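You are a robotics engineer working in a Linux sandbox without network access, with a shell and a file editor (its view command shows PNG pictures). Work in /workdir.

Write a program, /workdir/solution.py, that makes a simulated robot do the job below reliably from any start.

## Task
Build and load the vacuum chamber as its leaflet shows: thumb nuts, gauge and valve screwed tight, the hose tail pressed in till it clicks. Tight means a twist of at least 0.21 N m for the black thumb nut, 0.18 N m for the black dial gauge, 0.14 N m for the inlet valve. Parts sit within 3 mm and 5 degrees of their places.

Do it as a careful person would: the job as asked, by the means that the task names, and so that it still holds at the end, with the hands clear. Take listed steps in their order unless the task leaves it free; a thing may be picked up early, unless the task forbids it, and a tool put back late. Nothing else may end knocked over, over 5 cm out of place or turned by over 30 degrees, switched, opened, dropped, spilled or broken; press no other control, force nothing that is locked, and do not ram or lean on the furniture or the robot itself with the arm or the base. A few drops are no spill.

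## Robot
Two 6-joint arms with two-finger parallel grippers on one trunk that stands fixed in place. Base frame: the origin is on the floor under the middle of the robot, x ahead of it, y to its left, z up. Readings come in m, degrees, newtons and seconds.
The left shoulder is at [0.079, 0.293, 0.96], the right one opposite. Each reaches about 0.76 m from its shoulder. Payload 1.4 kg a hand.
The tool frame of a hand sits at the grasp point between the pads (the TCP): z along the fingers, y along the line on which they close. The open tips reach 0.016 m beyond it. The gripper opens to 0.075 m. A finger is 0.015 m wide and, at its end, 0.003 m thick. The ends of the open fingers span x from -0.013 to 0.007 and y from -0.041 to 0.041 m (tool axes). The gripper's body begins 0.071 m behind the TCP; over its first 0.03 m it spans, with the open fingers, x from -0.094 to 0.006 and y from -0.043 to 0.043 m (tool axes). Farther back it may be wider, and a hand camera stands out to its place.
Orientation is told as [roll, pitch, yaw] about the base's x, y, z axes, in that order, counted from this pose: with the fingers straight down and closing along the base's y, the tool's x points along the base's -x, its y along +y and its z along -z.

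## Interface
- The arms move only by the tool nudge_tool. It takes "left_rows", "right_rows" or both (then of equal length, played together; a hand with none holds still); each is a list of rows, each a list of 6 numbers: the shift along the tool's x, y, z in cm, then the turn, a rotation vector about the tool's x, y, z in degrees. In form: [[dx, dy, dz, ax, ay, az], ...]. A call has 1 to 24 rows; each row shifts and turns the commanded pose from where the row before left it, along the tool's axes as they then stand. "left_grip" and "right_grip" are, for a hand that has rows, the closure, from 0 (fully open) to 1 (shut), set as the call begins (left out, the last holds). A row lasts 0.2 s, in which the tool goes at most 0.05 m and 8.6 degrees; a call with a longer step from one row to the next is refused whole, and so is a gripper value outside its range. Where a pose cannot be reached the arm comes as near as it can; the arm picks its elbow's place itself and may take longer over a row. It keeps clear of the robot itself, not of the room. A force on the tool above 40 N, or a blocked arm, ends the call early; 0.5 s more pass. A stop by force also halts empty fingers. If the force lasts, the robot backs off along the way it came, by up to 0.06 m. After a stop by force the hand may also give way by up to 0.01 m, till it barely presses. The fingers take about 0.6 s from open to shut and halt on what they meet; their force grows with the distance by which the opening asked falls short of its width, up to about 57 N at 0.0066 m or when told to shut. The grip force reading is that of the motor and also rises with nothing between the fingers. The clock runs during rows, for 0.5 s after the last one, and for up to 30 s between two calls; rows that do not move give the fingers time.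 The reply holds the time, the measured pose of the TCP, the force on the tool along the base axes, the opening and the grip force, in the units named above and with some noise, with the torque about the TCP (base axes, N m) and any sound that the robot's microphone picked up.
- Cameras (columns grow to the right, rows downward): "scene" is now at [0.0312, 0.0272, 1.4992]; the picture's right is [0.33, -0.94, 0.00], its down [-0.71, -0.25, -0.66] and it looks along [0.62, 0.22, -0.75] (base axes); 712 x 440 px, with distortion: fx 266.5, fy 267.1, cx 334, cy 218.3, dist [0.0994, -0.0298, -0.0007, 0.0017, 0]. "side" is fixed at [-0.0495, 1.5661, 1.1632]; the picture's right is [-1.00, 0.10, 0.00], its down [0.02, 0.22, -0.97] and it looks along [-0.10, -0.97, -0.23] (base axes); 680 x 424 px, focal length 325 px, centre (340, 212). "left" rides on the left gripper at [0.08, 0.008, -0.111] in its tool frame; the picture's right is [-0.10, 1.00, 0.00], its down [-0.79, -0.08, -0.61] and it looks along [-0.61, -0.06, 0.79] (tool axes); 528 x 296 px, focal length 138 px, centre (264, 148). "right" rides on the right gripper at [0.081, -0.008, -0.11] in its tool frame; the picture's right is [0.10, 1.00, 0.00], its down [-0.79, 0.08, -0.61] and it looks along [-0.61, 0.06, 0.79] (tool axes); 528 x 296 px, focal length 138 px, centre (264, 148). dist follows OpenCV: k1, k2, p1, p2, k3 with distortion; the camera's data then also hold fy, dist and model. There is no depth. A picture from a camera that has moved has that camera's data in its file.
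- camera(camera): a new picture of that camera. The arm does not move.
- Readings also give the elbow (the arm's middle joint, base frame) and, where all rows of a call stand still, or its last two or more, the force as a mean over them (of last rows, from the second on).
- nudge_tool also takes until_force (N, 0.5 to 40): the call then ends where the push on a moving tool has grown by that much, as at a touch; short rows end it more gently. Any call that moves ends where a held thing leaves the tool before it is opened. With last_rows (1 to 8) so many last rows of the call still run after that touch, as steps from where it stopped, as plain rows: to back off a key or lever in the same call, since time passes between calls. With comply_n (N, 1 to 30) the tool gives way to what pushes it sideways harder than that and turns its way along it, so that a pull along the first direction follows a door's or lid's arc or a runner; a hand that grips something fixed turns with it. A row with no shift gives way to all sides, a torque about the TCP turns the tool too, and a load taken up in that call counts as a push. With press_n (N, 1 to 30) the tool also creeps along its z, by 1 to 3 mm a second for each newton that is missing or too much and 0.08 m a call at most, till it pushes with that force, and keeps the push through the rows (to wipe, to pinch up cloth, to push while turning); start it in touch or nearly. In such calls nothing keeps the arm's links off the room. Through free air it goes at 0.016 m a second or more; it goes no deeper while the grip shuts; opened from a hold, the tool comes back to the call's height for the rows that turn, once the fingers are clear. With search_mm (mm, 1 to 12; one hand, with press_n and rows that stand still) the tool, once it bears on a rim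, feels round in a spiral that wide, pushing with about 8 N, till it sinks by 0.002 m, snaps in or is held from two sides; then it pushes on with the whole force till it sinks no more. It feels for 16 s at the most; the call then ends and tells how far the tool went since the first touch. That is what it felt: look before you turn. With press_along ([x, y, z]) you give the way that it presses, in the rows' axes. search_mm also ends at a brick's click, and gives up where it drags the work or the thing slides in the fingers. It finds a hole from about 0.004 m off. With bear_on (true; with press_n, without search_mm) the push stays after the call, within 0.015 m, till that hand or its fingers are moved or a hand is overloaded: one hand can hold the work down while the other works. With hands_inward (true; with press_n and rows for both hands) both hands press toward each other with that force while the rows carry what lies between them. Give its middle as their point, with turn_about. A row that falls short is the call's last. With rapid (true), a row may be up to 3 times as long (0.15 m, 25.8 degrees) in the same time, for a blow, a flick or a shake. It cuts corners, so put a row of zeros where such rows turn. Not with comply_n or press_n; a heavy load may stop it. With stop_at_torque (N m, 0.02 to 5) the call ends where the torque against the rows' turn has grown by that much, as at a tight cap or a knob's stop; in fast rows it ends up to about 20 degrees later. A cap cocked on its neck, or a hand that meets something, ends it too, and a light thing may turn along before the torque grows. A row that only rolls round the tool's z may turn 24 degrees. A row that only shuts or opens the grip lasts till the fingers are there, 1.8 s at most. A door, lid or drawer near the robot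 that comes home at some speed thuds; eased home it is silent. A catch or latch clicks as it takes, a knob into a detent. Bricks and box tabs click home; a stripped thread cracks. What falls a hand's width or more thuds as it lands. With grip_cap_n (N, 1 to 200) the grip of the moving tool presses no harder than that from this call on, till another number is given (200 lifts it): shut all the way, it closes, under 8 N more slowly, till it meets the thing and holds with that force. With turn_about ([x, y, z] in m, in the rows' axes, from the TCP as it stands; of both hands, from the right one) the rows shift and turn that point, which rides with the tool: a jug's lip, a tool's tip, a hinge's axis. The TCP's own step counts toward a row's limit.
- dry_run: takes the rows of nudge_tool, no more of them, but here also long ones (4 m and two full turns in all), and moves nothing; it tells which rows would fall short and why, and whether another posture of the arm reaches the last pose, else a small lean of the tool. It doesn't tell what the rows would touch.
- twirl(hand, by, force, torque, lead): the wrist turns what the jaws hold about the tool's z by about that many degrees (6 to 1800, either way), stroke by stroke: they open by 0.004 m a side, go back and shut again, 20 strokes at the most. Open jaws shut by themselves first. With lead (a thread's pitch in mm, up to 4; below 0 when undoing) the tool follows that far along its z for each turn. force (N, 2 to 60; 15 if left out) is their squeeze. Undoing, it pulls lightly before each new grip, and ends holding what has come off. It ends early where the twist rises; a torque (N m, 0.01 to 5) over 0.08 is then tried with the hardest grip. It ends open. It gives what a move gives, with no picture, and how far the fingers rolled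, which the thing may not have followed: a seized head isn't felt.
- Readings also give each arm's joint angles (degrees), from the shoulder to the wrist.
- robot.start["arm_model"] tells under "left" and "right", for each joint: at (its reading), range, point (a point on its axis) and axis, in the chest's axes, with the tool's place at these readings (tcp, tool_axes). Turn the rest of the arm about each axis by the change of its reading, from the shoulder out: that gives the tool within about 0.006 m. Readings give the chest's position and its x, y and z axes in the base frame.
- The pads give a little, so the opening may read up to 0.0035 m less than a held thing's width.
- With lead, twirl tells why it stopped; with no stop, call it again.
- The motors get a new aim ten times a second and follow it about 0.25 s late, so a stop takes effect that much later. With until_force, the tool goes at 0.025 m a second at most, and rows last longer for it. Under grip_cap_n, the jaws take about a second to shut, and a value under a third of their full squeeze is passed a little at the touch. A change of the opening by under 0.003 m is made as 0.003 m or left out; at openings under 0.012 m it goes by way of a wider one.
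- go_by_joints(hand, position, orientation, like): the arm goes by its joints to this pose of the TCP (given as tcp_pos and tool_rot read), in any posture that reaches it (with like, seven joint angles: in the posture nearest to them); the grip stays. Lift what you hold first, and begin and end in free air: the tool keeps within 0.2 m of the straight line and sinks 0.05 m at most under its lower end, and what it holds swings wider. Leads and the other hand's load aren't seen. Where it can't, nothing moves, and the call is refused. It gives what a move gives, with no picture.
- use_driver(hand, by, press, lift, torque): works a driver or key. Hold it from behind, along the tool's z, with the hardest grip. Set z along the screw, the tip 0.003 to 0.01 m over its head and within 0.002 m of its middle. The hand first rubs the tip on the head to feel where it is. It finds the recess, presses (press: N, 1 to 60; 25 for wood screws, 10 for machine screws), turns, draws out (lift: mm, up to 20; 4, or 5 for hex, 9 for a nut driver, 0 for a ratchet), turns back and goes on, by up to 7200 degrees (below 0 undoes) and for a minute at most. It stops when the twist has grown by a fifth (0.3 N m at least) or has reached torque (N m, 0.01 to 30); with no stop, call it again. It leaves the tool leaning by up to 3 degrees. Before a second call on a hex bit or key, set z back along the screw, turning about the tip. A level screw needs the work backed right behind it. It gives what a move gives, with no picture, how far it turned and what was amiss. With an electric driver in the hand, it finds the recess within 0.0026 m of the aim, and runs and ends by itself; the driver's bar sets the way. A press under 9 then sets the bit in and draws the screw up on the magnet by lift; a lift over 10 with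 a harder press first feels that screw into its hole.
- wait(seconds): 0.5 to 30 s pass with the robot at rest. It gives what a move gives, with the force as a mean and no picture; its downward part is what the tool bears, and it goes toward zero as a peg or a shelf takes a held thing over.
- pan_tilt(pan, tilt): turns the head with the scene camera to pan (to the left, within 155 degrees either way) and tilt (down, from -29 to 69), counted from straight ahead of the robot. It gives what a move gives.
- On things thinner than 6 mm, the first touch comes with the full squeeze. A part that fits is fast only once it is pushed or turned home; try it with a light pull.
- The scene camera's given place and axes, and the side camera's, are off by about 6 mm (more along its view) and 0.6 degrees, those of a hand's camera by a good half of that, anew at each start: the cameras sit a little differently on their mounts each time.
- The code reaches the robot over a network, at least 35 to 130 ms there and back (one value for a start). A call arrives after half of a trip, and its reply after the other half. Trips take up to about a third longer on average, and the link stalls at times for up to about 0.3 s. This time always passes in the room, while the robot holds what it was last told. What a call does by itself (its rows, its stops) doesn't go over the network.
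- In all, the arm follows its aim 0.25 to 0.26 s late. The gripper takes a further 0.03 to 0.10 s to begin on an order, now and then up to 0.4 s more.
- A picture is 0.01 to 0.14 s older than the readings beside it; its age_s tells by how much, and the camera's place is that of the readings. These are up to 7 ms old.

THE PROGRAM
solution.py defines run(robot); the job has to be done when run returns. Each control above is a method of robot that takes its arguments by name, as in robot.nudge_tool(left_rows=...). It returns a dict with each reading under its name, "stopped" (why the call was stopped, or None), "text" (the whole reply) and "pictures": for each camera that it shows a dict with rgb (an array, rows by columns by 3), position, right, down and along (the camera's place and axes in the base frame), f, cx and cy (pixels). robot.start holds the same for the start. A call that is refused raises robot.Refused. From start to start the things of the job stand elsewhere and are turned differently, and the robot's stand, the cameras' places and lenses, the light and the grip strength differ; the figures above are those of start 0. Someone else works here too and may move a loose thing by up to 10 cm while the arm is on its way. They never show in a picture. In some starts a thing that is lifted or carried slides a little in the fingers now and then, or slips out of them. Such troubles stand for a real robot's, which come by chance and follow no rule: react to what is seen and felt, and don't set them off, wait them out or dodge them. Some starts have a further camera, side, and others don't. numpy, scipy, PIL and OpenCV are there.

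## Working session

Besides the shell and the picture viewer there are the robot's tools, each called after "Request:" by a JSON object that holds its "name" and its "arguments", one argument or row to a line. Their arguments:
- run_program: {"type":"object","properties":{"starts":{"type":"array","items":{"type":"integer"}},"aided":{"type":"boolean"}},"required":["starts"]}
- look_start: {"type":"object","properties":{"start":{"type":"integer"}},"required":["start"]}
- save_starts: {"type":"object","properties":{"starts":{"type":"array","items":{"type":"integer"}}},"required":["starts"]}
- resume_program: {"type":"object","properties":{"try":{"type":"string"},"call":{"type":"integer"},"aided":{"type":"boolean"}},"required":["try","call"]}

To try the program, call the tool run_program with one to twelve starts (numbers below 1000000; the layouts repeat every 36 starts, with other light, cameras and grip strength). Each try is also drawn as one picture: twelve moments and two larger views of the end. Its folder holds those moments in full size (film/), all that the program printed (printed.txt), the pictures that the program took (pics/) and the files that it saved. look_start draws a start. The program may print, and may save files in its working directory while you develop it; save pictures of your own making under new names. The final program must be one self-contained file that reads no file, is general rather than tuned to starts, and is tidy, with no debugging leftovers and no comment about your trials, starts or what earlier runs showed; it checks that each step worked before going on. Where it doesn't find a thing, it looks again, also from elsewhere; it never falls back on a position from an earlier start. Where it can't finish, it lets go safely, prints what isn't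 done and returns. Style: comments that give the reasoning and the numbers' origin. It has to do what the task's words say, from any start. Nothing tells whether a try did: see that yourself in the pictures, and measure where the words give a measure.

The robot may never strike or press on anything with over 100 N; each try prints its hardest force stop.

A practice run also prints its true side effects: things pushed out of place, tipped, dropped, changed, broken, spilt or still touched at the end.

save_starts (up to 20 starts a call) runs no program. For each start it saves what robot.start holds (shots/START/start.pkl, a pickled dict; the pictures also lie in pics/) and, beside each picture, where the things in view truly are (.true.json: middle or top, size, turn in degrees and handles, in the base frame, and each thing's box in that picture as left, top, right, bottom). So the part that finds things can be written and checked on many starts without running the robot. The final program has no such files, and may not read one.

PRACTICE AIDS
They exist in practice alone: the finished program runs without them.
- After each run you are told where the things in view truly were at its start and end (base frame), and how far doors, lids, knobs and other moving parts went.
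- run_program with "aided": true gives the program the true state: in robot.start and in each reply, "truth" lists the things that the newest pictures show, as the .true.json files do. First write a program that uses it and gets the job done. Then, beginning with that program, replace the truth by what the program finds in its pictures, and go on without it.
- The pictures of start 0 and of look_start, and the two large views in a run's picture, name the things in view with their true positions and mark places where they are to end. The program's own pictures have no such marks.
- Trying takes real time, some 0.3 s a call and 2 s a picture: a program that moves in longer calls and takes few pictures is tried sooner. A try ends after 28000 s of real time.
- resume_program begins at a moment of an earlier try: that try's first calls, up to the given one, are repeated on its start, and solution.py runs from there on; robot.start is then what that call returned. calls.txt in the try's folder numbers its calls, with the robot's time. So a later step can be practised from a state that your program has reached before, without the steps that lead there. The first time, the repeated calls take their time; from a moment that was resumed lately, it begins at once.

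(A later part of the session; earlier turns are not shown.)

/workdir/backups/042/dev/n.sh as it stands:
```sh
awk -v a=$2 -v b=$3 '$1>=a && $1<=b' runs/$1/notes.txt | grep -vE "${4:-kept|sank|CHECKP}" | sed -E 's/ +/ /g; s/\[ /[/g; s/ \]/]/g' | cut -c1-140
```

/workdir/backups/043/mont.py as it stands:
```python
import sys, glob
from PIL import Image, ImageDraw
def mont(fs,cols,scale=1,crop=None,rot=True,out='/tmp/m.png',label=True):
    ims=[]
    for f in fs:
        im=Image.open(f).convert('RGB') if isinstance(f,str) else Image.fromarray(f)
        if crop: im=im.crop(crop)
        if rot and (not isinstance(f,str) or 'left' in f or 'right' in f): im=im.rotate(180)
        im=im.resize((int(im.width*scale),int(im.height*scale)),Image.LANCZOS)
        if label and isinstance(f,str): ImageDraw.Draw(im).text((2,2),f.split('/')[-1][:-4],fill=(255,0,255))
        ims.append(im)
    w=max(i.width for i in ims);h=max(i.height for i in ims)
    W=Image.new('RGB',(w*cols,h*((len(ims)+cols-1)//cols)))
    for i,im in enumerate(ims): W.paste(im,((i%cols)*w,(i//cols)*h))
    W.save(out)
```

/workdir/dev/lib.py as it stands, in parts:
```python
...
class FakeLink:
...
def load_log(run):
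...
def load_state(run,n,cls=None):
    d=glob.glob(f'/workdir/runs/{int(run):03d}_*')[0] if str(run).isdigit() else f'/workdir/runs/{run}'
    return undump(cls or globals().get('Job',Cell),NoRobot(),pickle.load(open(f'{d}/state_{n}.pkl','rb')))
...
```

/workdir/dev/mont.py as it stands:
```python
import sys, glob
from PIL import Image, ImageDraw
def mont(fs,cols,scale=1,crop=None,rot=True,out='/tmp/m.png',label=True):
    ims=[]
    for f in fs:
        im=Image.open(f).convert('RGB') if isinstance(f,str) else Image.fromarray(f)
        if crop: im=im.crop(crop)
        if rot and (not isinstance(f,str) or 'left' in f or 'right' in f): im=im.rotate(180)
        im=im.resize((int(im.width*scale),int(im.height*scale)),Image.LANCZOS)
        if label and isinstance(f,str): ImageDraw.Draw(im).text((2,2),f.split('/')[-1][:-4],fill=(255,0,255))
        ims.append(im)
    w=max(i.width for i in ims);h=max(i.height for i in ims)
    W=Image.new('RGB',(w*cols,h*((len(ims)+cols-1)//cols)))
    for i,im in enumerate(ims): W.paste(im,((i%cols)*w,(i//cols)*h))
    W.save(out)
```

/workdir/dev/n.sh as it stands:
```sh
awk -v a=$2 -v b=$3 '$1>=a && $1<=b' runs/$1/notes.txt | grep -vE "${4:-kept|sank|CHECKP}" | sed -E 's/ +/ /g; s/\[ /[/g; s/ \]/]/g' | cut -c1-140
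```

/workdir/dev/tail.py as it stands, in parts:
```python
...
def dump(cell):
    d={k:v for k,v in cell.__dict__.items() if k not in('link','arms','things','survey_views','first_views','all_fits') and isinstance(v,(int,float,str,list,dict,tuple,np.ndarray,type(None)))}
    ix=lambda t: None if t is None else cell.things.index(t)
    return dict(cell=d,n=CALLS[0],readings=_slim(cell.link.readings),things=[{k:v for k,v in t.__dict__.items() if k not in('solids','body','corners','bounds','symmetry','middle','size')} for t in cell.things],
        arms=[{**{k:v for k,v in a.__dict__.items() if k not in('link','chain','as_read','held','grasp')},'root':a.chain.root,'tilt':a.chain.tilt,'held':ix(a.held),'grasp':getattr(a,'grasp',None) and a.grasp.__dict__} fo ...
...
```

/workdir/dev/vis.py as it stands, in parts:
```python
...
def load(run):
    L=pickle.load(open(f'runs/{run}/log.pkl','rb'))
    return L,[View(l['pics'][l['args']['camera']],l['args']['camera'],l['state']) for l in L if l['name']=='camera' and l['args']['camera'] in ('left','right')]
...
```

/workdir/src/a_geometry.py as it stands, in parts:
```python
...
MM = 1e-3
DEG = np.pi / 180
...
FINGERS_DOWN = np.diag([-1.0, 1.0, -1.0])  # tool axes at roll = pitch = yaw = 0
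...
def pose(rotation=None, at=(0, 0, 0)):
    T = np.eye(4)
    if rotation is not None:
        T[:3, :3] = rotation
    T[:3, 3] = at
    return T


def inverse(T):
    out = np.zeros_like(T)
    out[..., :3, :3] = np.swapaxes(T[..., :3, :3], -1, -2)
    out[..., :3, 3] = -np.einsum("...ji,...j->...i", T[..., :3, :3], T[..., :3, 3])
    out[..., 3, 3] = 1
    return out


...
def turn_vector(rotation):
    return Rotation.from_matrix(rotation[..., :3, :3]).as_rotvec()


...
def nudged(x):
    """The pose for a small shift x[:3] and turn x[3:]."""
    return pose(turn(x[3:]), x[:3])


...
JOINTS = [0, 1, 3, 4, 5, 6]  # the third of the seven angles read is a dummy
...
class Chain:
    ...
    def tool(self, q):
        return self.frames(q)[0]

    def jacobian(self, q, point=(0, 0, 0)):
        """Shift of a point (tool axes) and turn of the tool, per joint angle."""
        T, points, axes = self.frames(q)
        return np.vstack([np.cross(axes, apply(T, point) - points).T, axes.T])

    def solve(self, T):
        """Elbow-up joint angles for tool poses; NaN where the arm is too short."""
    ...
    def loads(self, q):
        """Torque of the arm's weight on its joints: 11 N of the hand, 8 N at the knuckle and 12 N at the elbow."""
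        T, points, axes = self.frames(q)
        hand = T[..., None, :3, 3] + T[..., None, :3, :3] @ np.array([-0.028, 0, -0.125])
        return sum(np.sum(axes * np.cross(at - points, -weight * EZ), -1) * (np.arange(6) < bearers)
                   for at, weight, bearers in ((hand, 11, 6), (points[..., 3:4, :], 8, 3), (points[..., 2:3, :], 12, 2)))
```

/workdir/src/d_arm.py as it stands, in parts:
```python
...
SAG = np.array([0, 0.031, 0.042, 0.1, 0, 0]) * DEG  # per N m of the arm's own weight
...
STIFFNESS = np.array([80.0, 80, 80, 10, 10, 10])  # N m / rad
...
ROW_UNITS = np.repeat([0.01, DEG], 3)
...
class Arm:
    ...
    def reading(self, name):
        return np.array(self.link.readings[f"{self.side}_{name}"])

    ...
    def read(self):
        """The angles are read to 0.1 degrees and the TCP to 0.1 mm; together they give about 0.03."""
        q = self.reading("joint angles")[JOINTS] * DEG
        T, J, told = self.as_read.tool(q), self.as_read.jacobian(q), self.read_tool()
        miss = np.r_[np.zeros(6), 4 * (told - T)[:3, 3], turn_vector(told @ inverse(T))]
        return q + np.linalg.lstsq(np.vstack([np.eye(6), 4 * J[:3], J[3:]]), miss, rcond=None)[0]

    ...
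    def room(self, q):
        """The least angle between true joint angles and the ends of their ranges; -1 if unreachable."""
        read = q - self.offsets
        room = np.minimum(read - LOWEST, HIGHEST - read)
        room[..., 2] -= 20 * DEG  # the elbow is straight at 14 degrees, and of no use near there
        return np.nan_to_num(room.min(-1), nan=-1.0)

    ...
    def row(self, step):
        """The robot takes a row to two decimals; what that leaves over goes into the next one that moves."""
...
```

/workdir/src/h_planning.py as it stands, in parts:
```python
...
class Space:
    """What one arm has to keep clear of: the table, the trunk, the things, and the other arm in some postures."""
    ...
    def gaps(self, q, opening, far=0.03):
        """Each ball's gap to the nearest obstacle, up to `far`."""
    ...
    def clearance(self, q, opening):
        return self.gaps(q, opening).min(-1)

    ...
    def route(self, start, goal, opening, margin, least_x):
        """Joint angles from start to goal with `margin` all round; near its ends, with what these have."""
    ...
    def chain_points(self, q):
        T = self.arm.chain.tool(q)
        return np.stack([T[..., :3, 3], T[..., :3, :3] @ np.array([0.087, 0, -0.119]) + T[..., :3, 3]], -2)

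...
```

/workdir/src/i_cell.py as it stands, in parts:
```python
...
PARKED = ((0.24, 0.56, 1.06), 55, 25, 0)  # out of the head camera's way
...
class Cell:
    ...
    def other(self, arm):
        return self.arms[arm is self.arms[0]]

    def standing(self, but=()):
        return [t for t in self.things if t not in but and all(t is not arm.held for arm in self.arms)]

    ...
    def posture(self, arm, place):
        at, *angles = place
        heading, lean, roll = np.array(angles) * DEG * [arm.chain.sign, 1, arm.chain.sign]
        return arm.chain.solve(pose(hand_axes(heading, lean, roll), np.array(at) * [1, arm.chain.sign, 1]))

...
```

View /tmp/m.png

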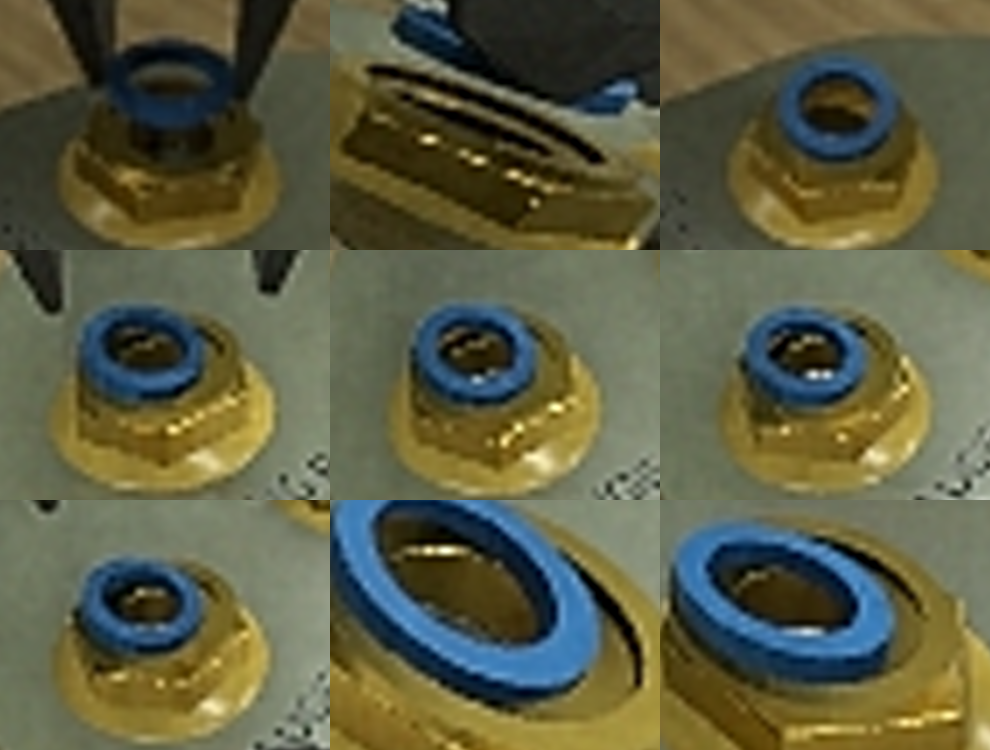

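```bash
cd /workdir && cat > /tmp/r2.py <<'EOF'
exec(open('/workdir/dev/lib.py').read())
run='047_start111'; L=load_log(run)
for l in L:
    h='right' if l['n']<752 else 'left'
    if l['name']!='camera' and (747<=l['n']<=750 or 761<=l['n']<=764 or 773<=l['n']<=775 or 783<=l['n']<=785 or 794<=l['n']<=796):
        s=l['state']; print(l['n'],np.round(np.array(s[h+'_tcp_pos'])*1000,1),s[h+'_tool_rot'],s[h+'_opening'],s[h+'_finger_force'],s[h+'_contact_force'],{k:v for k,v in l['args'].items() if 'rows' not in k})
EOF
python /tmp/r2.py | cut -c1-200; for r in runs/04[2-7]*/; do if grep -q PUSH $r/notes.txt; then echo $r; grep -B1 -A12 "PUSH" $r/notes.txt | grep "RING\|PUSH\|at grasp\|CHECKPOINT done" | cut -c1-70 | head -7| awk '{printf "%s |", $0} END{print ""}' | sed 's/  */ /g; s/\] \([0-9.]*\) \[[^|]*|/] \1 |/g'; fi; done; grep -h "RING" runs/04[2-7]*/notes.txt | wc -l; grep -h "done ring" runs/04[2-7]*/notes.txt | wc -l
```

```text
747 [465.5   9.3 903.7] [1.9, -23.6, 36.4] 0.0189 8.4 [-0.6, 0.4, 0.6] {'right_grip': 1.0}
748 [465.5   9.3 903.8] [1.9, -23.6, 36.4] 0.0189 7.4 [-0.1, 0.0, 1.3] {'right_grip': 1.0}
749 [465.9   8.9 903.9] [1.8, -23.6, 36.4] 0.0278 0.0 [1.0, 0.7, 0.2] {'right_grip': 0.6266666666666667}
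750 [467.2   8.4 933.9] [1.8, -23.8, 36.3] 0.0278 0.1 [1.4, 1.3, 0.1] {'right_grip': 0.6266666666666667}
761 [468.5  15.7 904.3] [0.4, -23.3, -34.4] 0.0302 0.1 [0.8, -0.3, -0.9] {'left_grip': 0.6}
762 [469.4  16.7 904.4] [0.8, -23.4, -34.4] 0.0203 0.1 [0.7, 0.0, 0.5] {'left_grip': 0.7333333333333334}
763 [469.4  16.7 904.3] [0.8, -23.3, -34.4] 0.0281 0.0 [-0.7, 0.3, -0.4] {'left_grip': 0.6266666666666667}
764 [470.8  16.8 931.6] [0.9, -23.7, -34.4] 0.0281 0.0 [-1.2, 0.2, 0.5] {'left_grip': 0.6266666666666667}
773 [468.6  16.3 904.7] [0.4, -23.3, -47.9] 0.0313 0.0 [-0.2, 0.9, 0.4] {'left_grip': 0.6}
774 [469.1  17.1 904.9] [0.8, -23.3, -47.9] 0.0203 0.6 [1.6, 0.5, 0.0] {'left_grip': 0.7333333333333334}
775 [469.3  17.3 904.8] [0.7, -23.3, -47.9] 0.0284 0.2 [-1.1, 0.3, -0.7] {'left_grip': 0.6266666666666667}
783 [468.   16.4 905.5] [0.3, -23.6, -46.3] 0.0284 0.0 [-0.1, -0.8, -0.4] {'left_grip': 0.6}
784 [469.1  17.1 905.8] [0.7, -23.6, -46.4] 0.0203 0.5 [0.6, 0.0, 0.6] {'left_grip': 0.7333333333333334}
785 [469.1  17.  905.8] [0.7, -23.6, -46.4] 0.0284 0.1 [-0.8, -0.5, -1.2] {'left_grip': 0.6266666666666667}
794 [469.1  16.5 902.2] [0.2, -23.4, -49.5] 0.0284 0.0 [0.2, -0.1, -0.6] {'left_grip': 0.6}
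795 [468.9  16.4 902.1] [0.0, -23.4, -49.4] 0.0254 41.0 [-0.2, 0.6, -0.1] {'left_grip': 0.7333333333333334}
796 [468.8  16.2 902.2] [0.0, -23.4, -49.4] 0.0284 0.0 [-0.5, 0.3, 1.3] {'left_grip': 0.6266666666666667}
runs/042_start40/
 844 RING [-1.09 -1.11 0.91] 0.72 | 844 PUSH left 0.28 18.00 | 848 RING [-1.11 -0.29 0.93] 0.84 | 850 RING [-1.83 -0.41 0.92] 0.82 | 852 at grasp [ 0.54 0.12 -0.49] [-0.07 -0.29 0.05] | 856 RING [-1.36 -0.33 0.92] 0.71 | 856 PUSH left 0.88 18.00 |
runs/042_start57/
1024 RING [-2.31 -0.14 0.92] 0.72 |1024 PUSH right 0.72 18.00 |1026 RING [-2.69 0.25 1.05] 0.91 |1028 RING [-2.21 -0.01 1.2 ] 0.76 |1029 at grasp [-0.57 0.04 1.01] [-0.11 -0.13 0.1 ] |1033 RING [ 0.33 -0.37 0.95] 0.93 |1033 CHECKPOINT done ring wall 3466 clock 1984.90 |
runs/043_start74/
 868 RING [1.66 3.26 1.67] 0.96 | 868 PUSH left 0.41 24.00 | 872 RING [0.85 1.62 1.22] 0.80 | 874 RING [1.9 1.67 1.05] 0.63 | 877 at grasp [ 0.03 0.56 -0.07] [-0.32 0.16 0.06] | 881 RING [0.84 0.71 1.17] 0.79 | 881 CHECKPOINT done ring wall 3254 clock 1755.30 |
runs/043_start77/
 795 RING [-1.6 -0.88 1.06] 0.81 | 795 PUSH left 0.33 24.00 | 799 RING [-0.66 0.74 0.82] 0.96 | 801 RING [-0.87 0.64 0.76] 0.82 | 807 at grasp [ 0.05 -0.87 1.99] [-1.05 -0.34 -0.19] |
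runs/043_start80/
 812 RING [-2.48 0.2 0.99] 0.74 | 812 PUSH left 0.73 24.00 | 816 RING [-2.54 -0.2 1.1 ] 0.87 | 818 RING [-2.57 -0.76 1.06] 0.64 | 822 at grasp [-0.25 0.17 -1.88] [0.25 0.48 0.03] | 826 RING [-2.44 -0.83 0.99] 0.76 | 826 PUSH left 1.03 18.00 |
runs/043_start81/
 788 RING [0.57 1.99 1.2 ] 0.55 | 788 PUSH left 0.27 18.00 | 792 RING [0.33 1.02 1. ] 0.83 | 794 RING [-0.22 1.5 0.9 ] 0.87 | 796 at grasp [0.41 0.59 0.52] [-0.25 -0.16 -0.07] | 800 RING [-0.08 0.9 0.93] 0.83 | 800 CHECKPOINT done ring wall 2994 clock 1672.10 |
runs/043_start83/
 814 RING [-1.07 -0.91 0.95] 0.71 | 814 PUSH left 0.48 24.00 | 817 RING [-0.86 0.4 0.89] 0.95 | 819 RING [-0.8 0.31 0.75] 0.84 | 826 at grasp [-0.07 0.49 -0.87] [ 1.08 -0.27 0.2 ] | 866 RING [-1.18 -0.93 0.89] 0.75 | 866 PUSH left 0.36 24.00 |
runs/043_start84/
 824 RING [0.95 1.32 1.11] 0.65 | 824 PUSH left 0.30 18.00 | 828 RING [-0.29 0.15 0.92] 0.84 | 830 RING [-0.04 0.21 0.81] 0.90 | 833 at grasp [-0.77 -0.38 -0.61] [ 0.37 -0.18 -0.05] | 837 RING [-0.16 0.19 0.91] 0.88 | 837 CHECKPOINT done ring wall 3116 clock 1706.40 |
runs/045_start79/
 916 RING [-1.66 1.76 1.06] 0.84 | 916 PUSH right 0.41 24.00 | 918 RING [-1.86 1.42 1.07] 0.81 | 920 RING [-0.99 1.45 1.11] 0.83 | 926 at grasp [-1.25 0.37 1.43] [0.77 0.19 0.25] | 930 RING [-1.28 1.72 1.21] 0.85 | 930 PUSH right 0.42 24.00 |
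runs/045_start86/
 806 RING [-1.17 -1.12 1.04] 0.90 | 806 PUSH left 0.40 18.00 | 810 RING [-0.95 -0.28 0.95] 0.73 | 812 RING [-0.57 -1.04 1.04] 0.88 | 818 at grasp [-0.36 -0.48 -0.88] [-0.3 0.05 -0.04] |
runs/045_start88/
 765 RING [ 1.26 -0.65 1.11] 0.80 | 765 PUSH right 0.41 24.00 | 767 RING [ 1.06 -0.63 1.11] 0.83 | 769 RING [ 1.08 -0.36 1.09] 0.87 | 772 at grasp [ 0.93 -0.4 -4.7 ] [-0.11 0.09 -0.4 ] |
runs/045_start89/
 734 RING [1.56 0.15 1.26] 0.68 | 734 PUSH left 0.51 18.00 | 738 RING [1.18 0.26 1.11] 0.71 | 740 RING [1.32 0.17 0.91] 0.91 | 747 at grasp [ 0.14 0.37 -0.04] [ 0.31 -0.04 -0.14] |
runs/046_start26/
 932 RING [-1.9 0.59 0.9 ] 0.71 | 932 PUSH left 1.05 18.00 | 936 RING [-0.78 0.44 0.99] 0.82 | 938 RING [-0.61 -0.01 0.97] 0.69 | 940 at grasp [ 0.11 -0.61 1.03] [-0.01 -0.02 -0.2 ] | 944 RING [-0.74 0.19 1.02] 0.71 | 944 CHECKPOINT done ring wall 3498 clock 1894.00 |
runs/046_start27/
 769 RING [1.51 0.12 1.19] 0.71 | 769 PUSH left 0.63 18.00 | 771 RING [ 1.7 -0.44 1.05] 0.92 | 773 RING [ 1.17 -0.18 1.13] 0.76 | 776 at grasp [-0.5 0.18 -0.69] [0.07 0.46 0.06] | 780 RING [1.25 0.15 1.13] 0.91 | 780 CHECKPOINT done ring wall 3079 clock 1642.50 |
runs/046_start28/
 673 RING [ 0.71 -2.1 1.23] 0.95 | 673 PUSH left 0.49 18.00 | 677 RING [ 0.79 -1.78 1.3 ] 0.79 | 679 RING [ 0.42 -1.82 1.17] 0.84 | 684 at grasp [-0.13 -0.3 0.39] [-0.53 0.34 -0.01] | 688 RING [ 0.75 -1.29 1.27] 0.82 | 688 PUSH left 0.73 18.00 |
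runs/046_start34/
 852 RING [-1.85 -0.27 1.04] 0.64 | 852 PUSH left 0.50 18.00 | 856 RING [-1.13 0.27 1.13] 0.67 | 858 RING [-1.13 -0.18 1.05] 0.77 | 860 at grasp [ 0.37 -0.33 -0.13] [ 0.7 -0.18 0.21] | 864 RING [-2.11 -0.82 1.09] 0.85 | 864 PUSH left 0.62 18.00 |
runs/047_start108/
 757 RING [-0.95 -1.21 0.95] 0.88 | 757 PUSH left 0.31 18.00 | 761 RING [-1.14 0.09 0.91] 0.73 | 763 RING [-1.15 0.22 0.83] 0.90 | 765 at grasp [ 0.34 0.33 -0.61] [0.27 0.44 0.14] | 769 RING [-0.71 -0.46 0.82] 0.82 | 769 CHECKPOINT done ring wall 3010 clock 1642.00 |
runs/047_start109/
 796 RING [ 0.45 -1.94 0.98] 0.72 | 796 PUSH right 0.52 24.00 | 799 RING [-0.38 -1.06 0.98] 0.71 | 801 RING [-0.65 -1.63 0.96] 0.70 | 805 at grasp [0.3 0.22 1.03] [ 0.13 -0.07 -0.04] | 809 RING [-1.25 -0.53 0.89] 0.92 | 809 CHECKPOINT done ring wall 2999 clock 1682.00 |
runs/047_start110/
 831 RING [-0.09 1.75 1.13] 0.87 | 831 PUSH left 0.49 24.00 | 835 RING [-0.05 1.3 1.07] 0.87 | 837 RING [-0.2 1.45 0.92] 0.71 | 838 at grasp [ 0.31 -0.24 0.5 ] [ 0.02 -0.12 0.02] | 842 RING [ 0.35 -0.39 0.91] 0.82 | 842 CHECKPOINT done ring wall 3197 clock 1751.80 |
runs/047_start111/
 751 RING [2.98 2.4 1.63] 0.84 | 751 PUSH left 0.37 24.00 | 755 RING [2.36 1.45 1.27] 0.75 | 757 RING [2.95 1.5 1.29] 0.70 | 761 at grasp [ 0.25 -0.45 -0.05] [ 0.08 -0.12 0.06] | 765 RING [2.92 1.38 1.31] 0.70 | 765 PUSH left 0.52 24.00 |
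runs/047_start113/
 914 RING [-1.58 0.75 1.07] 0.71 | 914 PUSH right 0.31 18.00 | 916 RING [-1.84 0.65 1.12] 0.71 | 918 RING [-1.62 0.95 1.17] 0.86 | 919 at grasp [-0.05 0.35 0.91] [ 0.22 -0.11 0.12] | 923 RING [-1.05 0.27 1.05] 0.80 | 923 CHECKPOINT done ring wall 3347 clock 1834.80 |
runs/047_start116/
 991 RING [0.95 2.34 1.37] 0.73 | 991 PUSH left 0.36 24.00 | 995 RING [1.11 2.08 1.1 ] 0.78 | 997 RING [0.55 2.1 0.99] 0.71 |1001 at grasp [-0.07 -0.13 -1.17] [-0.06 0.16 -0.19] |1005 RING [-0.89 -0.54 0.88] 0.88 |1005 CHECKPOINT done ring wall 3625 clock 2051.90 |
runs/047_start117/
 916 RING [2.54 0.19 1.21] 0.55 | 916 PUSH left 0.48 18.00 | 920 RING [1.35 0.3 1.1 ] 0.79 | 922 RING [ 1.53 -0.23 1.07] 0.68 | 925 at grasp [ 0.05 0.28 -0.88] [-0.01 -0.31 0.08] | 929 RING [0.99 0.67 1.13] 0.82 | 929 CHECKPOINT done ring wall 3455 clock 1981.40 |
runs/047_start35/
 944 RING [-1.08 -1.3 0.94] 0.73 | 944 PUSH left 0.31 18.00 | 948 RING [-2.11 -2.02 1.1 ] 0.80 | 950 RING [-1.79 -1.75 1.21] 0.82 | 952 at grasp [ 0.4 -0.26 -0.25] [0.35 0.18 0.1 ] | 956 RING [-1.67 -1.82 1.13] 0.73 | 956 PUSH left 0.50 24.00 |
205
88
```

```bash
cd /workdir && python - <<'EOF'
import glob,re,numpy as np
for f in sorted(glob.glob('runs/04[2-7]*/notes.txt')):
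    for s in open(f).read().split('done ring')[:-1]:
        s=s.split('over ring')[-1]
        if s.count('PUSH')>1:
            R=[np.hypot(*map(float,r.split()[:2])) for r in re.findall(r'RING \[(.*?)\]',s)]
            print(f[5:17],np.round(R[::3],1),[round(float(z.split()[2]),1) for z in re.findall(r'at grasp \[(.*?)\]',s)])
EOF
grep -n "RECESS" src/f_parts.py | head -2
echo 35; awk '/PLAN lid/{f=1} /took lid/{f=0} f' runs/047_start35/notes.txt | grep -v "anchor\|jogged\|watch\|CHECK" | cut -c1-110 | head -48
echo 117; grep -B5 -A3 "FAILED no clear" runs/047_start117/notes.txt | grep -v "anchor\|jogged" | cut -c1-110
```

```text
042_start40/ [1.6 1.4 1.2] [-0.5, 0.2]
043_start80/ [2.5 2.6 3.2 1.2] [-1.9, -1.8, -1.1]
045_start79/ [2.4 2.1 1.6 0.9] [1.4, -1.5, -0.0]
046_start28/ [2.2 1.5 1.1] [0.4, 0.9]
046_start34/ [1.9 2.3 0.1] [-0.1, 1.1]
047_start111 [3.8 3.2 2.6 3.  3. ] [-0.1, 0.8, 0.4, -1.4]
047_start35/ [1.7 2.5 2.8 0.4] [-0.2, 0.1, -0.4]
12:FLOOR, ROD_TOP, VALVE_TOP, RECESS = 12.8, 160, 43.7, 1.3
96:    "port": ([Round(13, (-9.5, -RECESS), edges=""), mark(7, 0.05 - RECESS, tone=DARK)], 0),  # its top
35
 438 PLAN lid right 2.55 30.00 26.00
 440   sight lid [ 0.61 -1.23 -1.09] -0.14 0.88 0.91
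 442   sight lid [ 0.25 -0.58 -1.32] -0.16 0.88 0.86
 445       sank 5.19 -4.01 0.92
 446       sank 4.01 2.99 0.92
 449       sank 4.73 2.06 0.92
 452       sank -6.75 1.21 0.92
 453       sank -1.21 -0.83 0.92
 453   at grasp [-10.91  -2.87  -0.83] [-1.71 -2.92 -0.39]
 453 FAILED the fingers do not get round the lid
 463   inspected lid [ 613.83 -117.91  751.5 ] 1.14 [ 612.  -118.7  750.7] yaw -99.2 tilt 0.3
 463 PLAN lid right 5.48 52.00 26.00
 465   sight lid [-0.78 -0.83 -0.75] -0.20 0.94 0.86
 467   sight lid [-0.32 -0.03 -1.27] -0.09 0.91 0.86
 470       sank 4.78 2.50 0.93
 474       sank 3.75 3.09 0.93
 476       sank -9.10 0.30 0.93
 476   at grasp [-6.95 -2.04  0.3 ] [ 1.59 -1.56 -0.71]
 476 FAILED the fingers do not get round the lid
 484   inspected lid [ 610.92 -119.57  751.5 ] 1.12 [ 611.5 -118.3  751.5] yaw -99.2 tilt 0.3
 484 PLAN lid right 6.55 30.00 26.00
 486   sight lid [-0.41 -0.18 -0.86] 0.02 0.91 0.88
 488   sight lid [-0.08 -0.05 -1.39] 0.09 0.88 0.87
 490       sank 2.76 -3.39 0.93
 491       sank 3.39 4.18 0.93
 496       sank 3.74 1.58 0.93
 498       sank -2.12 -0.69 0.93
 498   at grasp [-10.11  -3.22  -0.69] [-0.75 -2.31 -0.45]
 498 FAILED the fingers do not get round the lid
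 507   inspected lid [ 611.01 -118.52  751.5 ] 1.15 [ 609.3 -119.5  750.9] yaw -99.9 tilt 0.5
 507 PLAN lid right 9.59 52.00 26.00
 509   sight lid [ 0.48 -1.23 -0.89] -0.13 0.95 0.86
 511   sight lid [-0.16 -0.43 -1.29] -0.05 0.88 0.85
 515       sank 3.08 2.00 0.93
 518   at grasp [-0.81 -0.17  0.72] [ 1.71 -1.97 -0.86]
 519   opening 26.70 53.3
 521     held [ 1.59 -0.05  0.01] [-1.07  0.9   0.49] 0.56 0.12 0.75 26.50
117
1118   SITS gauge [ 0.01  0.11 -0.6 ] [ 2.21 -1.93 -0.6 ] 0.67 0.87
1118 CHECKPOINT done gauge wall 4021 clock 2327.00
1118 CRANK gauge left 200.00 18.00
1118   no way right 0.02
1118   no way right 0.01
1118 FAILED no clear way for the right arm
1118 CHECKPOINT failed gauge wall 4031 clock 2327.00
1122 CRANK gauge left 200.00 18.00
1122   no way right 0.02
1122   no way right 0.01
1122 FAILED no clear way for the right arm
1122 CHECKPOINT failed gauge wall 4049 clock 2342.40
1126   watch 3.83 False [-13.18  84.48 191.98]
1128   watch 3.52 False [ 85.14 -98.79 134.11]
```

```bash
cd /workdir && bash dev/n.sh 047_start35 442 453 anchor | cut -c1-100;  bash dev/n.sh 047_start35 467 476 anchor | cut -c1-100; cat > /tmp/b2.py <<'EOF'
exec(open('/workdir/dev/lib.py').read())
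np.set_printoptions(precision=1)
L=load_log('047_start35')
for l in L:
    if 442<=l['n']<=453: s=l['state']; print(l['n'],np.array(s['right_tcp_pos'])*1000,np.array(s['right_joint angles'])[JOINTS],s['right_contact_force'])
for n in (1118,1122):
    c=load_state('047_start117',n); arm=c.arms[1]; sp=Space(arm,c.standing(),c.other(arm))
    start,goal=arm.q,c.posture(arm,PARKED); opening=arm.opening; margin=0.008
    print(start/DEG,arm.tool[:3,3]*1000,arm.room(start)/DEG,'left',c.arms[0].q/DEG,c.arms[0].tool[:3,3]*1000)
    ends = sp.chain_points(np.array([start, goal])); at_ends = sp.gaps(np.array([start, goal]), opening) - 1.5 * MM
    print('gap',at_ends.min(1)*1000,at_ends.argmin(1),'without other',Space(arm,c.standing()).clearance(start,opening)*1000, Space(arm,c.standing()).route(start,goal,opening,.018,-9) is not None)
    o=c.arms[0]; print('left can park',Space(o,c.standing(),arm).route(o.q,c.posture(o,PARKED),o.opening,.018,-9) is not None)
EOF
python /tmp/b2.py | cut -c1-200
```

```text
 442 sight lid [0.25 -0.58 -1.32] -0.16 0.88 0.86
 443 jogged [4.47 -4.82 -0.] [3.17 -4.12 -0.]
 444 jogged [3.17 -4.12 -0.] [3.2 -1.44 -0.]
 445 sank 5.19 -4.01 0.92
 446 sank 4.01 2.99 0.92
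 447 jogged [12.84 1.29 -0.] [10.23 3.45 0.]
 448 jogged [10.23 3.45 0.] [8.42 3.13 0.]
 449 sank 4.73 2.06 0.92
 450 jogged [11.94 4.32 0.] [11.5 4.07 0.]
 451 jogged [11.5 4.07 0.] [9.57 3.07 0.]
 452 sank -6.75 1.21 0.92
 453 sank -1.21 -0.83 0.92
 453 at grasp [-10.91 -2.87 -0.83] [-1.71 -2.92 -0.39]
 453 FAILED the fingers do not get round the lid
 453 CHECKPOINT failed lid wall 1160 clock 874.20
 467 sight lid [-0.32 -0.03 -1.27] -0.09 0.91 0.86
 468 jogged [1.96 -4.55 -0.] [5.32 -1.32 -0.]
 469 jogged [5.32 -1.32 -0.] [5.45 0.24 0.]
 470 sank 4.78 2.50 0.93
 471 jogged [9.28 2.21 0.] [7.73 2.32 0.]
 472 jogged [7.73 2.32 0.] [5.95 1.68 0.]
 473 jogged [5.95 1.68 0.] [5.92 2.12 0.]
 474 sank 3.75 3.09 0.93
 475 jogged [8.38 3.06 0.] [6.21 2.07 0.]
 476 sank -9.10 0.30 0.93
 476 at grasp [-6.95 -2.04 0.3] [1.59 -1.56 -0.71]
 476 FAILED the fingers do not get round the lid
 476 CHECKPOINT failed lid wall 1219 clock 930.90
442 [ 601.2 -138.   787.4] [ 20.6  65.8  48.6  45.7 114.8  50.2] [-1.0, -0.7, -0.1]
443 [ 601.3 -139.1  783.7] [ 20.8  65.8  49.5  44.5 115.9  50.3] [3.1, 1.1, -0.5]
444 [ 600.5 -142.2  780.7] [ 20.8  65.9  50.3  44.1 116.7  50.3] [4.1, 2.0, 0.0]
445 [ 595.3 -143.7  781.7] [ 20.9  64.7  52.2  43.9 116.8  50.3] [3.6, 1.6, 0.3]
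446 [ 593.2 -143.9  788.6] [ 20.9  62.8  54.3  43.1 116.7  50.4] [-0.7, -0.2, 0.2]
447 [ 595.6 -146.2  787.2] [ 20.9  62.8  55.1  41.9 117.7  50.4] [4.0, 0.9, -0.3]
448 [ 595.3 -146.6  781. ] [ 20.9  62.8  56.6  40.  118.   50.5] [2.8, 1.4, -1.3]
449 [ 593.9 -147.   787.8] [ 20.9  61.5  57.7  40.  117.9  50.6] [2.9, 1.0, 0.3]
450 [ 594.2 -146.9  787.3] [ 21.   61.5  57.8  39.7 118.   50.6] [4.1, 1.4, 0.6]
451 [ 596.2 -145.8  787.6] [ 21.   61.5  57.9  39.1 118.   50.7] [2.5, 1.6, -0.3]
452 [ 593.  -146.5  781.9] [ 21.   61.6  58.8  38.6 117.9  50.8] [1.7, 0.0, -0.4]
453 [ 592.7 -146.4  779.9] [ 21.1  61.6  59.4  37.9 118.2  50.8] [1.0, -0.3, 3.3]
[49.8 58.4 23.3 80.3 89.8  1.6] [370.1  92.2 957.8] 1.5027713243188534 left [  7.8  11.9 110.9  16.5  64.2 -11.2] [485.  176.3 938.5]
gap [ 1.9 28.5] [60  0] without other 3.4437653160208024 False
left can park True
[49.9 61.8 22.5 83.1 89.9  1.6] [363.1  84.  931.2] 0.6877960288620502 left [  7.9  11.9 110.9  16.5  64.2 -11.1] [484.9 175.9 938.6]
gap [ 1.6 28.5] [37  0] without other 3.066705695179325 False
left can park True
```

```bash
cd /workdir && cat > /tmp/b3.py <<'EOF'
exec(open('/workdir/dev/lib.py').read())
np.set_printoptions(precision=2)
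def series(run,h):
    L=load_log(run); link=FakeLink(L[0]['state']); arm=Arm.__new__(Arm); arm.link,arm.side,arm.as_read=link,h,Chain(h); ch=arm.as_read; P=None; out=[]
    for l in L:
        if 'state' not in l: continue
        link.readings.update(l['state']); a=l['args']
        if l['name']=='go_by_joints' and a['hand']==h: P=pose(Rotation.from_euler('xyz',a['orientation'],degrees=True).as_matrix()@FINGERS_DOWN,a['position'])
        elif l['name']=='nudge_tool' and h+'_rows' in a and P is not None:
            for r in a[h+'_rows']: P=P@nudged(np.array(r)*ROW_UNITS)
            if l['reply'].get('stopped'): P=None; continue
            q=arm.read(); w=np.r_[arm.reading('contact_force'),arm.reading('moment')]
            out.append(np.r_[l['n'],len(a[h+'_rows']),q/DEG,(ch.solve(P)-q)/DEG,-w@ch.jacobian(q)/STIFFNESS/DEG])
    return np.array(out)
if __name__=='__main__':
  for run,h,a,b in (('047_start35','right',438,453),('047_start117','right',1105,1122)):
    S=series(run,h)
    for s in S[(S[:,0]>=a)&(S[:,0]<=b)]: print(int(s[0]),int(s[1]),'q',s[3:6],'aim-q',s[9:12],'felt',s[15:18])
    d=S[:,14:20]-S[:,8:14]
    for lo,hi in ((20,40),(40,50),(50,60),(60,80),(80,140)):
        k=(S[:,4]>lo)&(S[:,4]<=hi); print(lo,hi,k.sum(),np.nanmedian(d[k],0) if k.any() else '')
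EOF
python /tmp/b3.py 2>&1 | cut -c1-150; grep -v '#dev' src/a_geometry.py | sed -n '/^class Chain/,/def tool/p'; grep -n "chain\.\(root\|tilt\|[a-z_]* *=\)" src/e_calibration.py
```

```text
439 15 q [65.28 45.69 50.3 ] aim-q [ 0.14 -2.18  0.89] felt [-0.44 -0.3  -0.86]
441 7 q [65.78 48.6  45.69] aim-q [ 0.34 -2.36  0.99] felt [-0.22 -0.29 -1.89]
443 2 q [65.83 49.55 44.55] aim-q [-0.44 -1.18  0.62] felt [0.25 0.59 4.45]
444 2 q [65.86 50.27 44.09] aim-q [-0.41 -0.95 -0.01] felt [0.56 0.91 5.86]
445 7 q [64.7  52.21 43.91] aim-q [ 0.22 -2.14  0.13] felt [0.56 0.82 4.86]
446 6 q [62.84 54.34 43.12] aim-q [ 0.97 -2.35  0.75] felt [-0.03 -0.13 -1.06]
447 2 q [62.79 55.08 41.89] aim-q [-0.33 -0.94  0.69] felt [0.37 0.77 5.17]
448 2 q [62.81 56.6  39.99] aim-q [-0.4  -1.73  1.35] felt [-0.12  0.37  3.52]
449 7 q [61.48 57.68 39.98] aim-q [ 0.44 -1.28 -0.03] felt [0.47 0.69 3.96]
450 2 q [61.5  57.81 39.73] aim-q [-0.37 -0.38 -0.26] felt [0.78 1.07 6.03]
451 2 q [61.49 57.89 39.09] aim-q [-0.37 -0.3   0.1 ] felt [0.23 0.54 3.59]
452 7 q [61.62 58.82 38.6 ] aim-q [ 0.24 -1.15  0.46] felt [0.04 0.25 1.87]
453 6 q [61.6  59.41 37.9 ] aim-q [-0.16 -0.78  0.65] felt [1.3  0.82 1.68]
20 40 5 [ 0.24 -0.58  2.9  -0.58 -0.72  0.07]
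40 50 25 [ 0.39 -0.19  1.77 -1.18 -0.3   0.48]
50 60 114 [ 0.07  0.35  1.22  2.62 -0.16 -0.06]
60 80 119 [ 0.17  0.28  0.61  1.67 -0.35  0.21]
80 140 130 [ 0.09  0.2   0.52  0.85 -0.2   0.11]
1105 2 q [46.69 43.8  69.59] aim-q [-0.5  -0.67 -0.01] felt [-0.14  0.21  2.87]
1106 8 q [47.69 43.51 69.8 ] aim-q [-0.45 -0.06 -0.42] felt [ 0.29 -0.02 -2.04]
1107 7 q [46.99 43.8  69.6 ] aim-q [-0.65 -0.7  -0.01] felt [-0.12  0.2   2.73]
1110 2 q [47.03 43.72 69.6 ] aim-q [-0.68 -0.3  -0.31] felt [-0.23  0.02  1.49]
1111 7 q [47.81 43.81 69.59] aim-q [-0.47 -0.49 -0.17] felt [0.16 0.56 4.93]
1112 7 q [51.18 38.22 73.14] aim-q [ 1.49 -1.19  1.21] felt [-0.75 -0.84 -4.91]
1113 1 q [50.88 38.69 72.89] aim-q [-0.06 -0.65  0.22] felt [-0.76 -0.53 -1.46]
1114 2 q [50.7  39.   72.69] aim-q [ 0.12 -0.97  0.43] felt [-0.08  0.17  2.28]
1115 8 q [56.15 25.17 82.5 ] aim-q [-0.69 -1.33 -0.03] felt [-0.42 -0.22 -0.06]
1116 6 q [57.73 23.5  83.88] aim-q [-1.11 -0.93 -0.11] felt [-0.29 -0.06  1.13]
1120 1 q [57.27 25.69 83.2 ] aim-q [ 0.11 -2.35  0.63] felt [-0.18 -0.15 -0.81]
1121 6 q [59.19 25.68 84.68] aim-q [-1.23 -2.81  0.05] felt [-0.23  0.    1.56]
1122 6 q [61.16 22.69 86.71] aim-q [-1.52  0.25 -0.64] felt [0.11 0.28 3.06]
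20 40 12 [-0.03  0.05  0.61 -0.74  0.05 -0.07]
40 50 49 [ 0.01  0.34  0.36  0.76 -0.02 -0.02]
50 60 13 [-0.01  0.12  0.4   0.31  0.09  0.02]
60 80 215 [-0.01  0.23  0.2  -0.08 -0.06 -0.  ]
80 140 143 [0.   0.23 0.18 0.14 0.03 0.  ]
class Chain:
    def __init__(self, side):
        self.sign = 1 if side == "left" else -1
        self.root, self.tilt = np.array([0.06, 0.3 * self.sign, 0.96]), np.eye(3)

    def frames(self, q):
        """Tool pose, and a point on each joint's axis with its direction."""
        d, s = np.moveaxis(np.asarray(q) - SQUARE, -1, 0), self.sign
        r1 = self.tilt @ about(2, -s * d[0])
        r2, r3, r4 = (r1 @ about(1, d[1:k].sum(0)) for k in (2, 3, 4))
        r5 = r4 @ about(0, s * d[4])
        tool = r5 @ about(2, s * d[5]) @ FINGERS_DOWN
        shoulder = self.root + r1 @ SHOULDER
        elbow = shoulder + r2 @ UPPER_ARM
        knuckle = elbow + r3 @ FOREARM
        wrist = knuckle + r4 @ WRIST_DROP
        T = np.zeros(d.shape[1:] + (4, 4))
        T[..., :3, :3], T[..., :3, 3], T[..., 3, 3] = tool, wrist + tool @ WRIST_TO_TCP, 1
        points = np.stack([self.root + 0 * wrist, shoulder, elbow, knuckle, wrist, wrist], -2)
        axes = np.stack([-s * r1[..., 2], r1[..., 1], r1[..., 1], r1[..., 1],
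                         s * r4[..., 0], s * r5[..., 2]], -2)
        return T, points, axes

    def tool(self, q):
106:            arm.mount, arm.chain.tilt = nudged(mount) @ self.mounts[k], turn((*tilt, 0))
109:            arm.chain.root = arm.as_read.root + root + 0.29 * arm.offsets[3] * EX
```

```bash
cd /workdir && cat > /tmp/b4.py <<'EOF'
exec(open('/tmp/b3.py').read().split("if __name__")[0])
D={}
for st in sys.argv[1:]:
  for h in ('left','right'):
    S=D[st,h]=series('047_start'+st,h); row=[]
    for lo,hi in ((20,45),(45,55),(55,70),(70,90),(90,140)):
        k=(S[:,4]>lo)&(S[:,4]<=hi)
        row.append('%3d %5.2f %5.2f'%(k.sum(),*-np.nanmedian(S[k,9:11],0)) if k.sum()>3 else ' '*15)
    print(st.ljust(3),h[0],' | '.join(row))
pickle.dump(D,open('/tmp/S%s.pkl'%sys.argv[1],'wb'))
EOF
export OMP_NUM_THREADS=1; python /tmp/b4.py 35 108 110 111 112 > /tmp/o1 & python /tmp/b4.py 113 114 115 116 117 > /tmp/o2; wait; cat /tmp/o1 /tmp/o2
```

```text
35  l   6  0.78 -0.29 |  59  0.35  0.22 |  47  0.36  0.21 | 171  0.26  0.22 | 258  0.24  0.22
35  r   9 -0.59  3.06 |  90  0.13  0.94 | 133  0.31  0.44 |  50  0.23  0.21 | 111  0.21  0.31
108 l   8  0.34  0.19 |  38  0.21  0.29 |  69  0.18  0.42 | 137  0.19  0.22 | 228  0.22  0.18
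108 r  12  0.48 -0.05 |  58  0.46  0.31 | 115  0.35  0.23 |  56  1.32  0.87 |  71  0.20  0.19
110 l   7  0.35  0.31 |  82  0.03  0.63 |  59  0.24  0.27 | 186  0.28  0.22 | 192  0.23  0.17
110 r  14  0.47  0.11 |  29  0.39  0.22 | 148  0.37  0.23 |  44  0.31  0.18 |  93  0.25  0.18
111 l  21  0.18  0.18 |  24  0.55  0.48 | 131  0.31  0.23 | 152  0.25  0.20 |  63  0.23  0.19
111 r  23  0.26  0.24 |  80  0.22  0.31 | 112  0.32  0.22 | 168  0.30  0.20 | 143  0.23  0.18
112 l                 |  23  0.35  0.20 |  73  0.20  0.31 | 133  0.24  0.21 | 241  0.20  0.20
112 r   6  0.32 -0.12 |  32  0.50  0.34 | 155  0.35  0.23 |  76  1.36  0.95 | 107  0.17  0.19
113 l   6  0.33  0.24 |  10  0.25  0.23 |  29  0.23  0.64 | 145  0.30  0.25 | 153  0.30  0.28
113 r  42  0.30  0.16 |  22  0.42  0.36 |  77  0.32  0.22 | 198  0.27  0.22 | 165  0.23  0.20
114 l                 |   7  0.39  0.19 |  31  0.37  0.23 | 116  0.32  0.18 | 219  0.35  0.27
114 r  14  0.34  1.05 |  47  0.19  0.81 |  97  0.30  0.45 | 221  0.30  0.24 | 151  0.25  0.20
115 l  66  0.14  0.21 |  42  0.38  0.24 |  81  0.26  0.35 | 153  0.30  0.25 | 227  0.23  0.19
115 r  53  0.51  0.28 |  35  0.33  0.25 |  92  0.35  0.22 |  41  0.33  0.17 |  77  0.23  0.19
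116 l  56  0.28  0.32 |  62  0.23  0.27 | 101  0.29  0.22 | 145  0.29  0.23 | 207  0.28  0.19
116 r  12  0.41 -0.34 | 117  1.43  0.89 | 126  0.37  0.23 |  32  0.30  0.12 |  84  0.22  0.18
117 l                 |                 |  79  0.29  0.22 | 112  0.23  0.27 | 293  0.21  0.22
117 r  55  0.60  0.42 |   8  0.13  0.14 |  52  0.36  0.35 | 217  0.32  0.20 | 100  0.24  0.17
```

```bash
cd /workdir && cat > /tmp/b5.py <<'EOF'
exec(open('/tmp/b3.py').read().split("if __name__")[0])
import re,collections
D={**pickle.load(open('/tmp/S35.pkl','rb')),**pickle.load(open('/tmp/S113.pkl','rb'))}
for st in ('35','114'):
    S=D[st,'right']; k=(S[:,4]<62)&(S[:,1]>2)
    print(st,' '.join('%d:%.0f:%.1f'%(s[0],s[4],-s[10]) for s in S[k][::3]))
    L=load_log('047_start'+st); C=collections.Counter()
    for l in L:
        if l['name']=='go_by_joints': s=l['state']; h=l['args']['hand']; print(l['n'],h,l['args']['position'],l['args']['orientation'],s[h+'_tcp_pos'],s[h+'_tool_rot'],l['reply']['text'][:100].replace('\n',' '))
        if l['name']=='nudge_tool' and 'right_rows' in l['args']: C[re.sub(r'[-\d.]+','#',l['reply']['text'].split('clock')[0])[:200]]+=1
    print(C)
# Cartesian miss after long free moves, per arm
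for (st,h),S in D.items():
    ch=Chain(h); k=(S[:,1]>=9)&np.isfinite(S[:,8]); q=S[k,2:8]*DEG; a=q+S[k,8:14]*DEG+SAG*ch.loads(q)
    d=(ch.tool(q)-ch.tool(a))[:,:3,3]*1000; r=turn_vector(ch.tool(q)@inverse(ch.tool(a)))/DEG
    print(st,h[0],k.sum(),np.median(d,0),np.median(r,0),'q',np.median(q-a,0)/DEG)
EOF
python /tmp/b5.py | cut -c1-700
```

```text
35 54:56:-1.0 233:50:1.0 242:54:0.7 250:55:0.2 255:52:1.0 258:52:0.6 269:51:0.9 281:53:0.5 286:28:3.7 303:47:1.9 333:40:1.9 445:52:2.1 452:59:1.2 459:40:4.0 464:47:2.2 474:55:1.1 480:43:4.3 485:48:3.3 491:54:1.5 501:59:1.6 505:56:1.0 510:47:1.1 522:48:3.7 888:61:0.6 900:62:0.3 917:54:3.0 924:60:0.3 943:59:1.2 1074:57:0.5 1082:59:0.9 1091:60:0.4 1109:62:0.5 1159:55:1.8 1166:61:0.4
1 left [0.2572, 0.469, 0.9974] [0.2, 1.3, 0.9] [0.2571, 0.469, 0.9973] [0.3, 1.3, 0.9] clock: 0.8 left_tcp_pos: [0.2571, 0.469, 0.9973] left_tool_rot: [0.3, 1.3, 0.9] left_contact_force: 
3 right [0.3024, -0.138, 1.0122] [1.5, -0.2, 0.7] [0.3024, -0.138, 1.0122] [1.5, -0.2, 0.7] clock: 5.1 left_tcp_pos: [0.2396, 0.5614, 1.0609] left_tool_rot: [0.3, -25.2, 54.7] left_contact_for
100 left [0.4874, 0.4145, 0.8536] [-0.1, -30.3, 6.0] [0.4868, 0.4154, 0.8523] [0.0, -30.1, 6.1] clock: 247.8 left_tcp_pos: [0.4868, 0.4154, 0.8523] left_tool_rot: [0.0, -30.1, 6.1] left_contact_fo
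Counter({'': 404})
114 302:61:-0.1 661:61:0.8 667:56:-0.1 700:57:0.5 810:59:0.8 835:35:1.0 840:46:1.3 845:45:2.6 848:48:0.4 851:45:0.3 855:47:2.2 859:45:1.5 864:46:2.1 867:45:0.8 871:46:1.5 875:45:0.3 879:48:3.0 884:45:0.1 915:51:3.3 919:47:0.7 1026:56:0.3 1098:58:1.8 1104:57:1.3 1110:58:1.5 1116:61:1.1
1 left [0.3004, 0.1282, 0.9634] [-0.6, 1.6, -0.8] [0.3004, 0.128, 0.9634] [-0.6, 1.6, -0.9] clock: 0.8 left_tcp_pos: [0.3004, 0.128, 0.9634] left_tool_rot: [-0.6, 1.6, -0.9] left_contact_force
3 right [0.3008, -0.1451, 1.0126] [0.8, -0.4, 0.8] [0.3008, -0.1451, 1.0126] [0.8, -0.4, 0.8] clock: 6.3 left_tcp_pos: [0.2378, 0.5632, 1.0605] left_tool_rot: [1.2, -25.1, 55.2] left_contact_for
544 left [0.5323, 0.2333, 0.7783] [2.4, -19.6, -12.9] [0.5315, 0.2339, 0.7781] [2.4, -19.5, -12.9] clock: 978.8 left_tcp_pos: [0.5315, 0.2339, 0.7781] left_tool_rot: [2.4, -19.5, -12.9] left_contact_
Counter({'': 530})
35 l 257 [ 0.57 -0.2   0.01] [ 0.02 -0.08  0.03] q [-0.01  0.01  0.03 -0.06  0.04  0.02]
35 r 85 [-3.35 -0.45 -1.14] [0.02 0.41 0.05] q [ 0.12 -0.27  0.88 -0.13 -0.06  0.09]
108 l 222 [ 0.27 -0.11  0.24] [-0.03 -0.11  0.04] q [ 0.01 -0.09  0.12 -0.14  0.03  0.03]
108 r 92 [0.47 0.05 0.2 ] [ 0.08 -0.02  0.  ] q [ 0.02  0.02  0.06 -0.03  0.   -0.01]
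110 l 253 [ 0.27 -0.27  0.37] [ 0.01 -0.11  0.01] q [ 0.04 -0.08  0.11 -0.08  0.1   0.02]
110 r 79 [ 0.01 -0.27  0.54] [-0.01  0.06  0.03] q [-0.    0.06 -0.06  0.05 -0.01 -0.  ]
111 l 184 [0.25 0.1  0.31] [ 0.01 -0.02 -0.03] q [ 0.02  0.01 -0.01 -0.02  0.   -0.03]
111 r 260 [ 0.37 -0.16  0.49] [ 0.03 -0.07 -0.  ] q [-0.   -0.07  0.03 -0.05 -0.01 -0.02]
112 l 221 [ 0.36 -0.16  0.25] [-0.02 -0.14  0.04] q [ 0.   -0.03  0.09 -0.12  0.05  0.02]
112 r 76 [ 0.17 -0.14  0.05] [-0.02  0.02  0.02] q [-0.01  0.05 -0.02  0.04  0.01 -0.02]
113 l 132 [ 0.34  0.11 -0.07] [ 0.01 -0.02  0.02] q [-0.01 -0.01  0.09 -0.02  0.03 -0.02]
113 r 199 [0.42 0.07 0.05] [ 0.06 -0.01  0.01] q [-0.01  0.01  0.05 -0.04 -0.02 -0.02]
114 l 111 [ 0.19  0.18 -0.47] [0.05 0.12 0.01] q [ 0.    0.13 -0.17  0.1   0.03 -0.  ]
114 r 210 [-0.33 -0.31 -1.54] [-0.01  0.23 -0.01] q [-0.04  0.04  0.34 -0.17 -0.05 -0.02]
115 l 251 [ 0.33 -0.29  0.42] [-0.01 -0.1   0.04] q [ 0.01 -0.05  0.11 -0.07  0.04  0.04]
115 r 74 [-0.26 -0.6   0.14] [-0.07  0.06  0.  ] q [-0.   -0.    0.07 -0.01  0.01 -0.01]
116 l 260 [ 0.41 -0.35  0.04] [-0.04 -0.12  0.02] q [ 0.03 -0.07  0.17 -0.18  0.01  0.04]
116 r 72 [ 0.15 -0.57 -0.05] [-0.02 -0.02  0.  ] q [-0.    0.09 -0.08 -0.06 -0.01 -0.02]
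117 l 217 [ 0.23 -0.13  0.24] [-0.   -0.09  0.04] q [-0.03 -0.03  0.1  -0.07  0.    0.02]
117 r 93 [ 0.17 -0.25  0.25] [-0.01  0.02 -0.01] q [-0.02  0.02 -0.04  0.08 -0.   -0.01]
```

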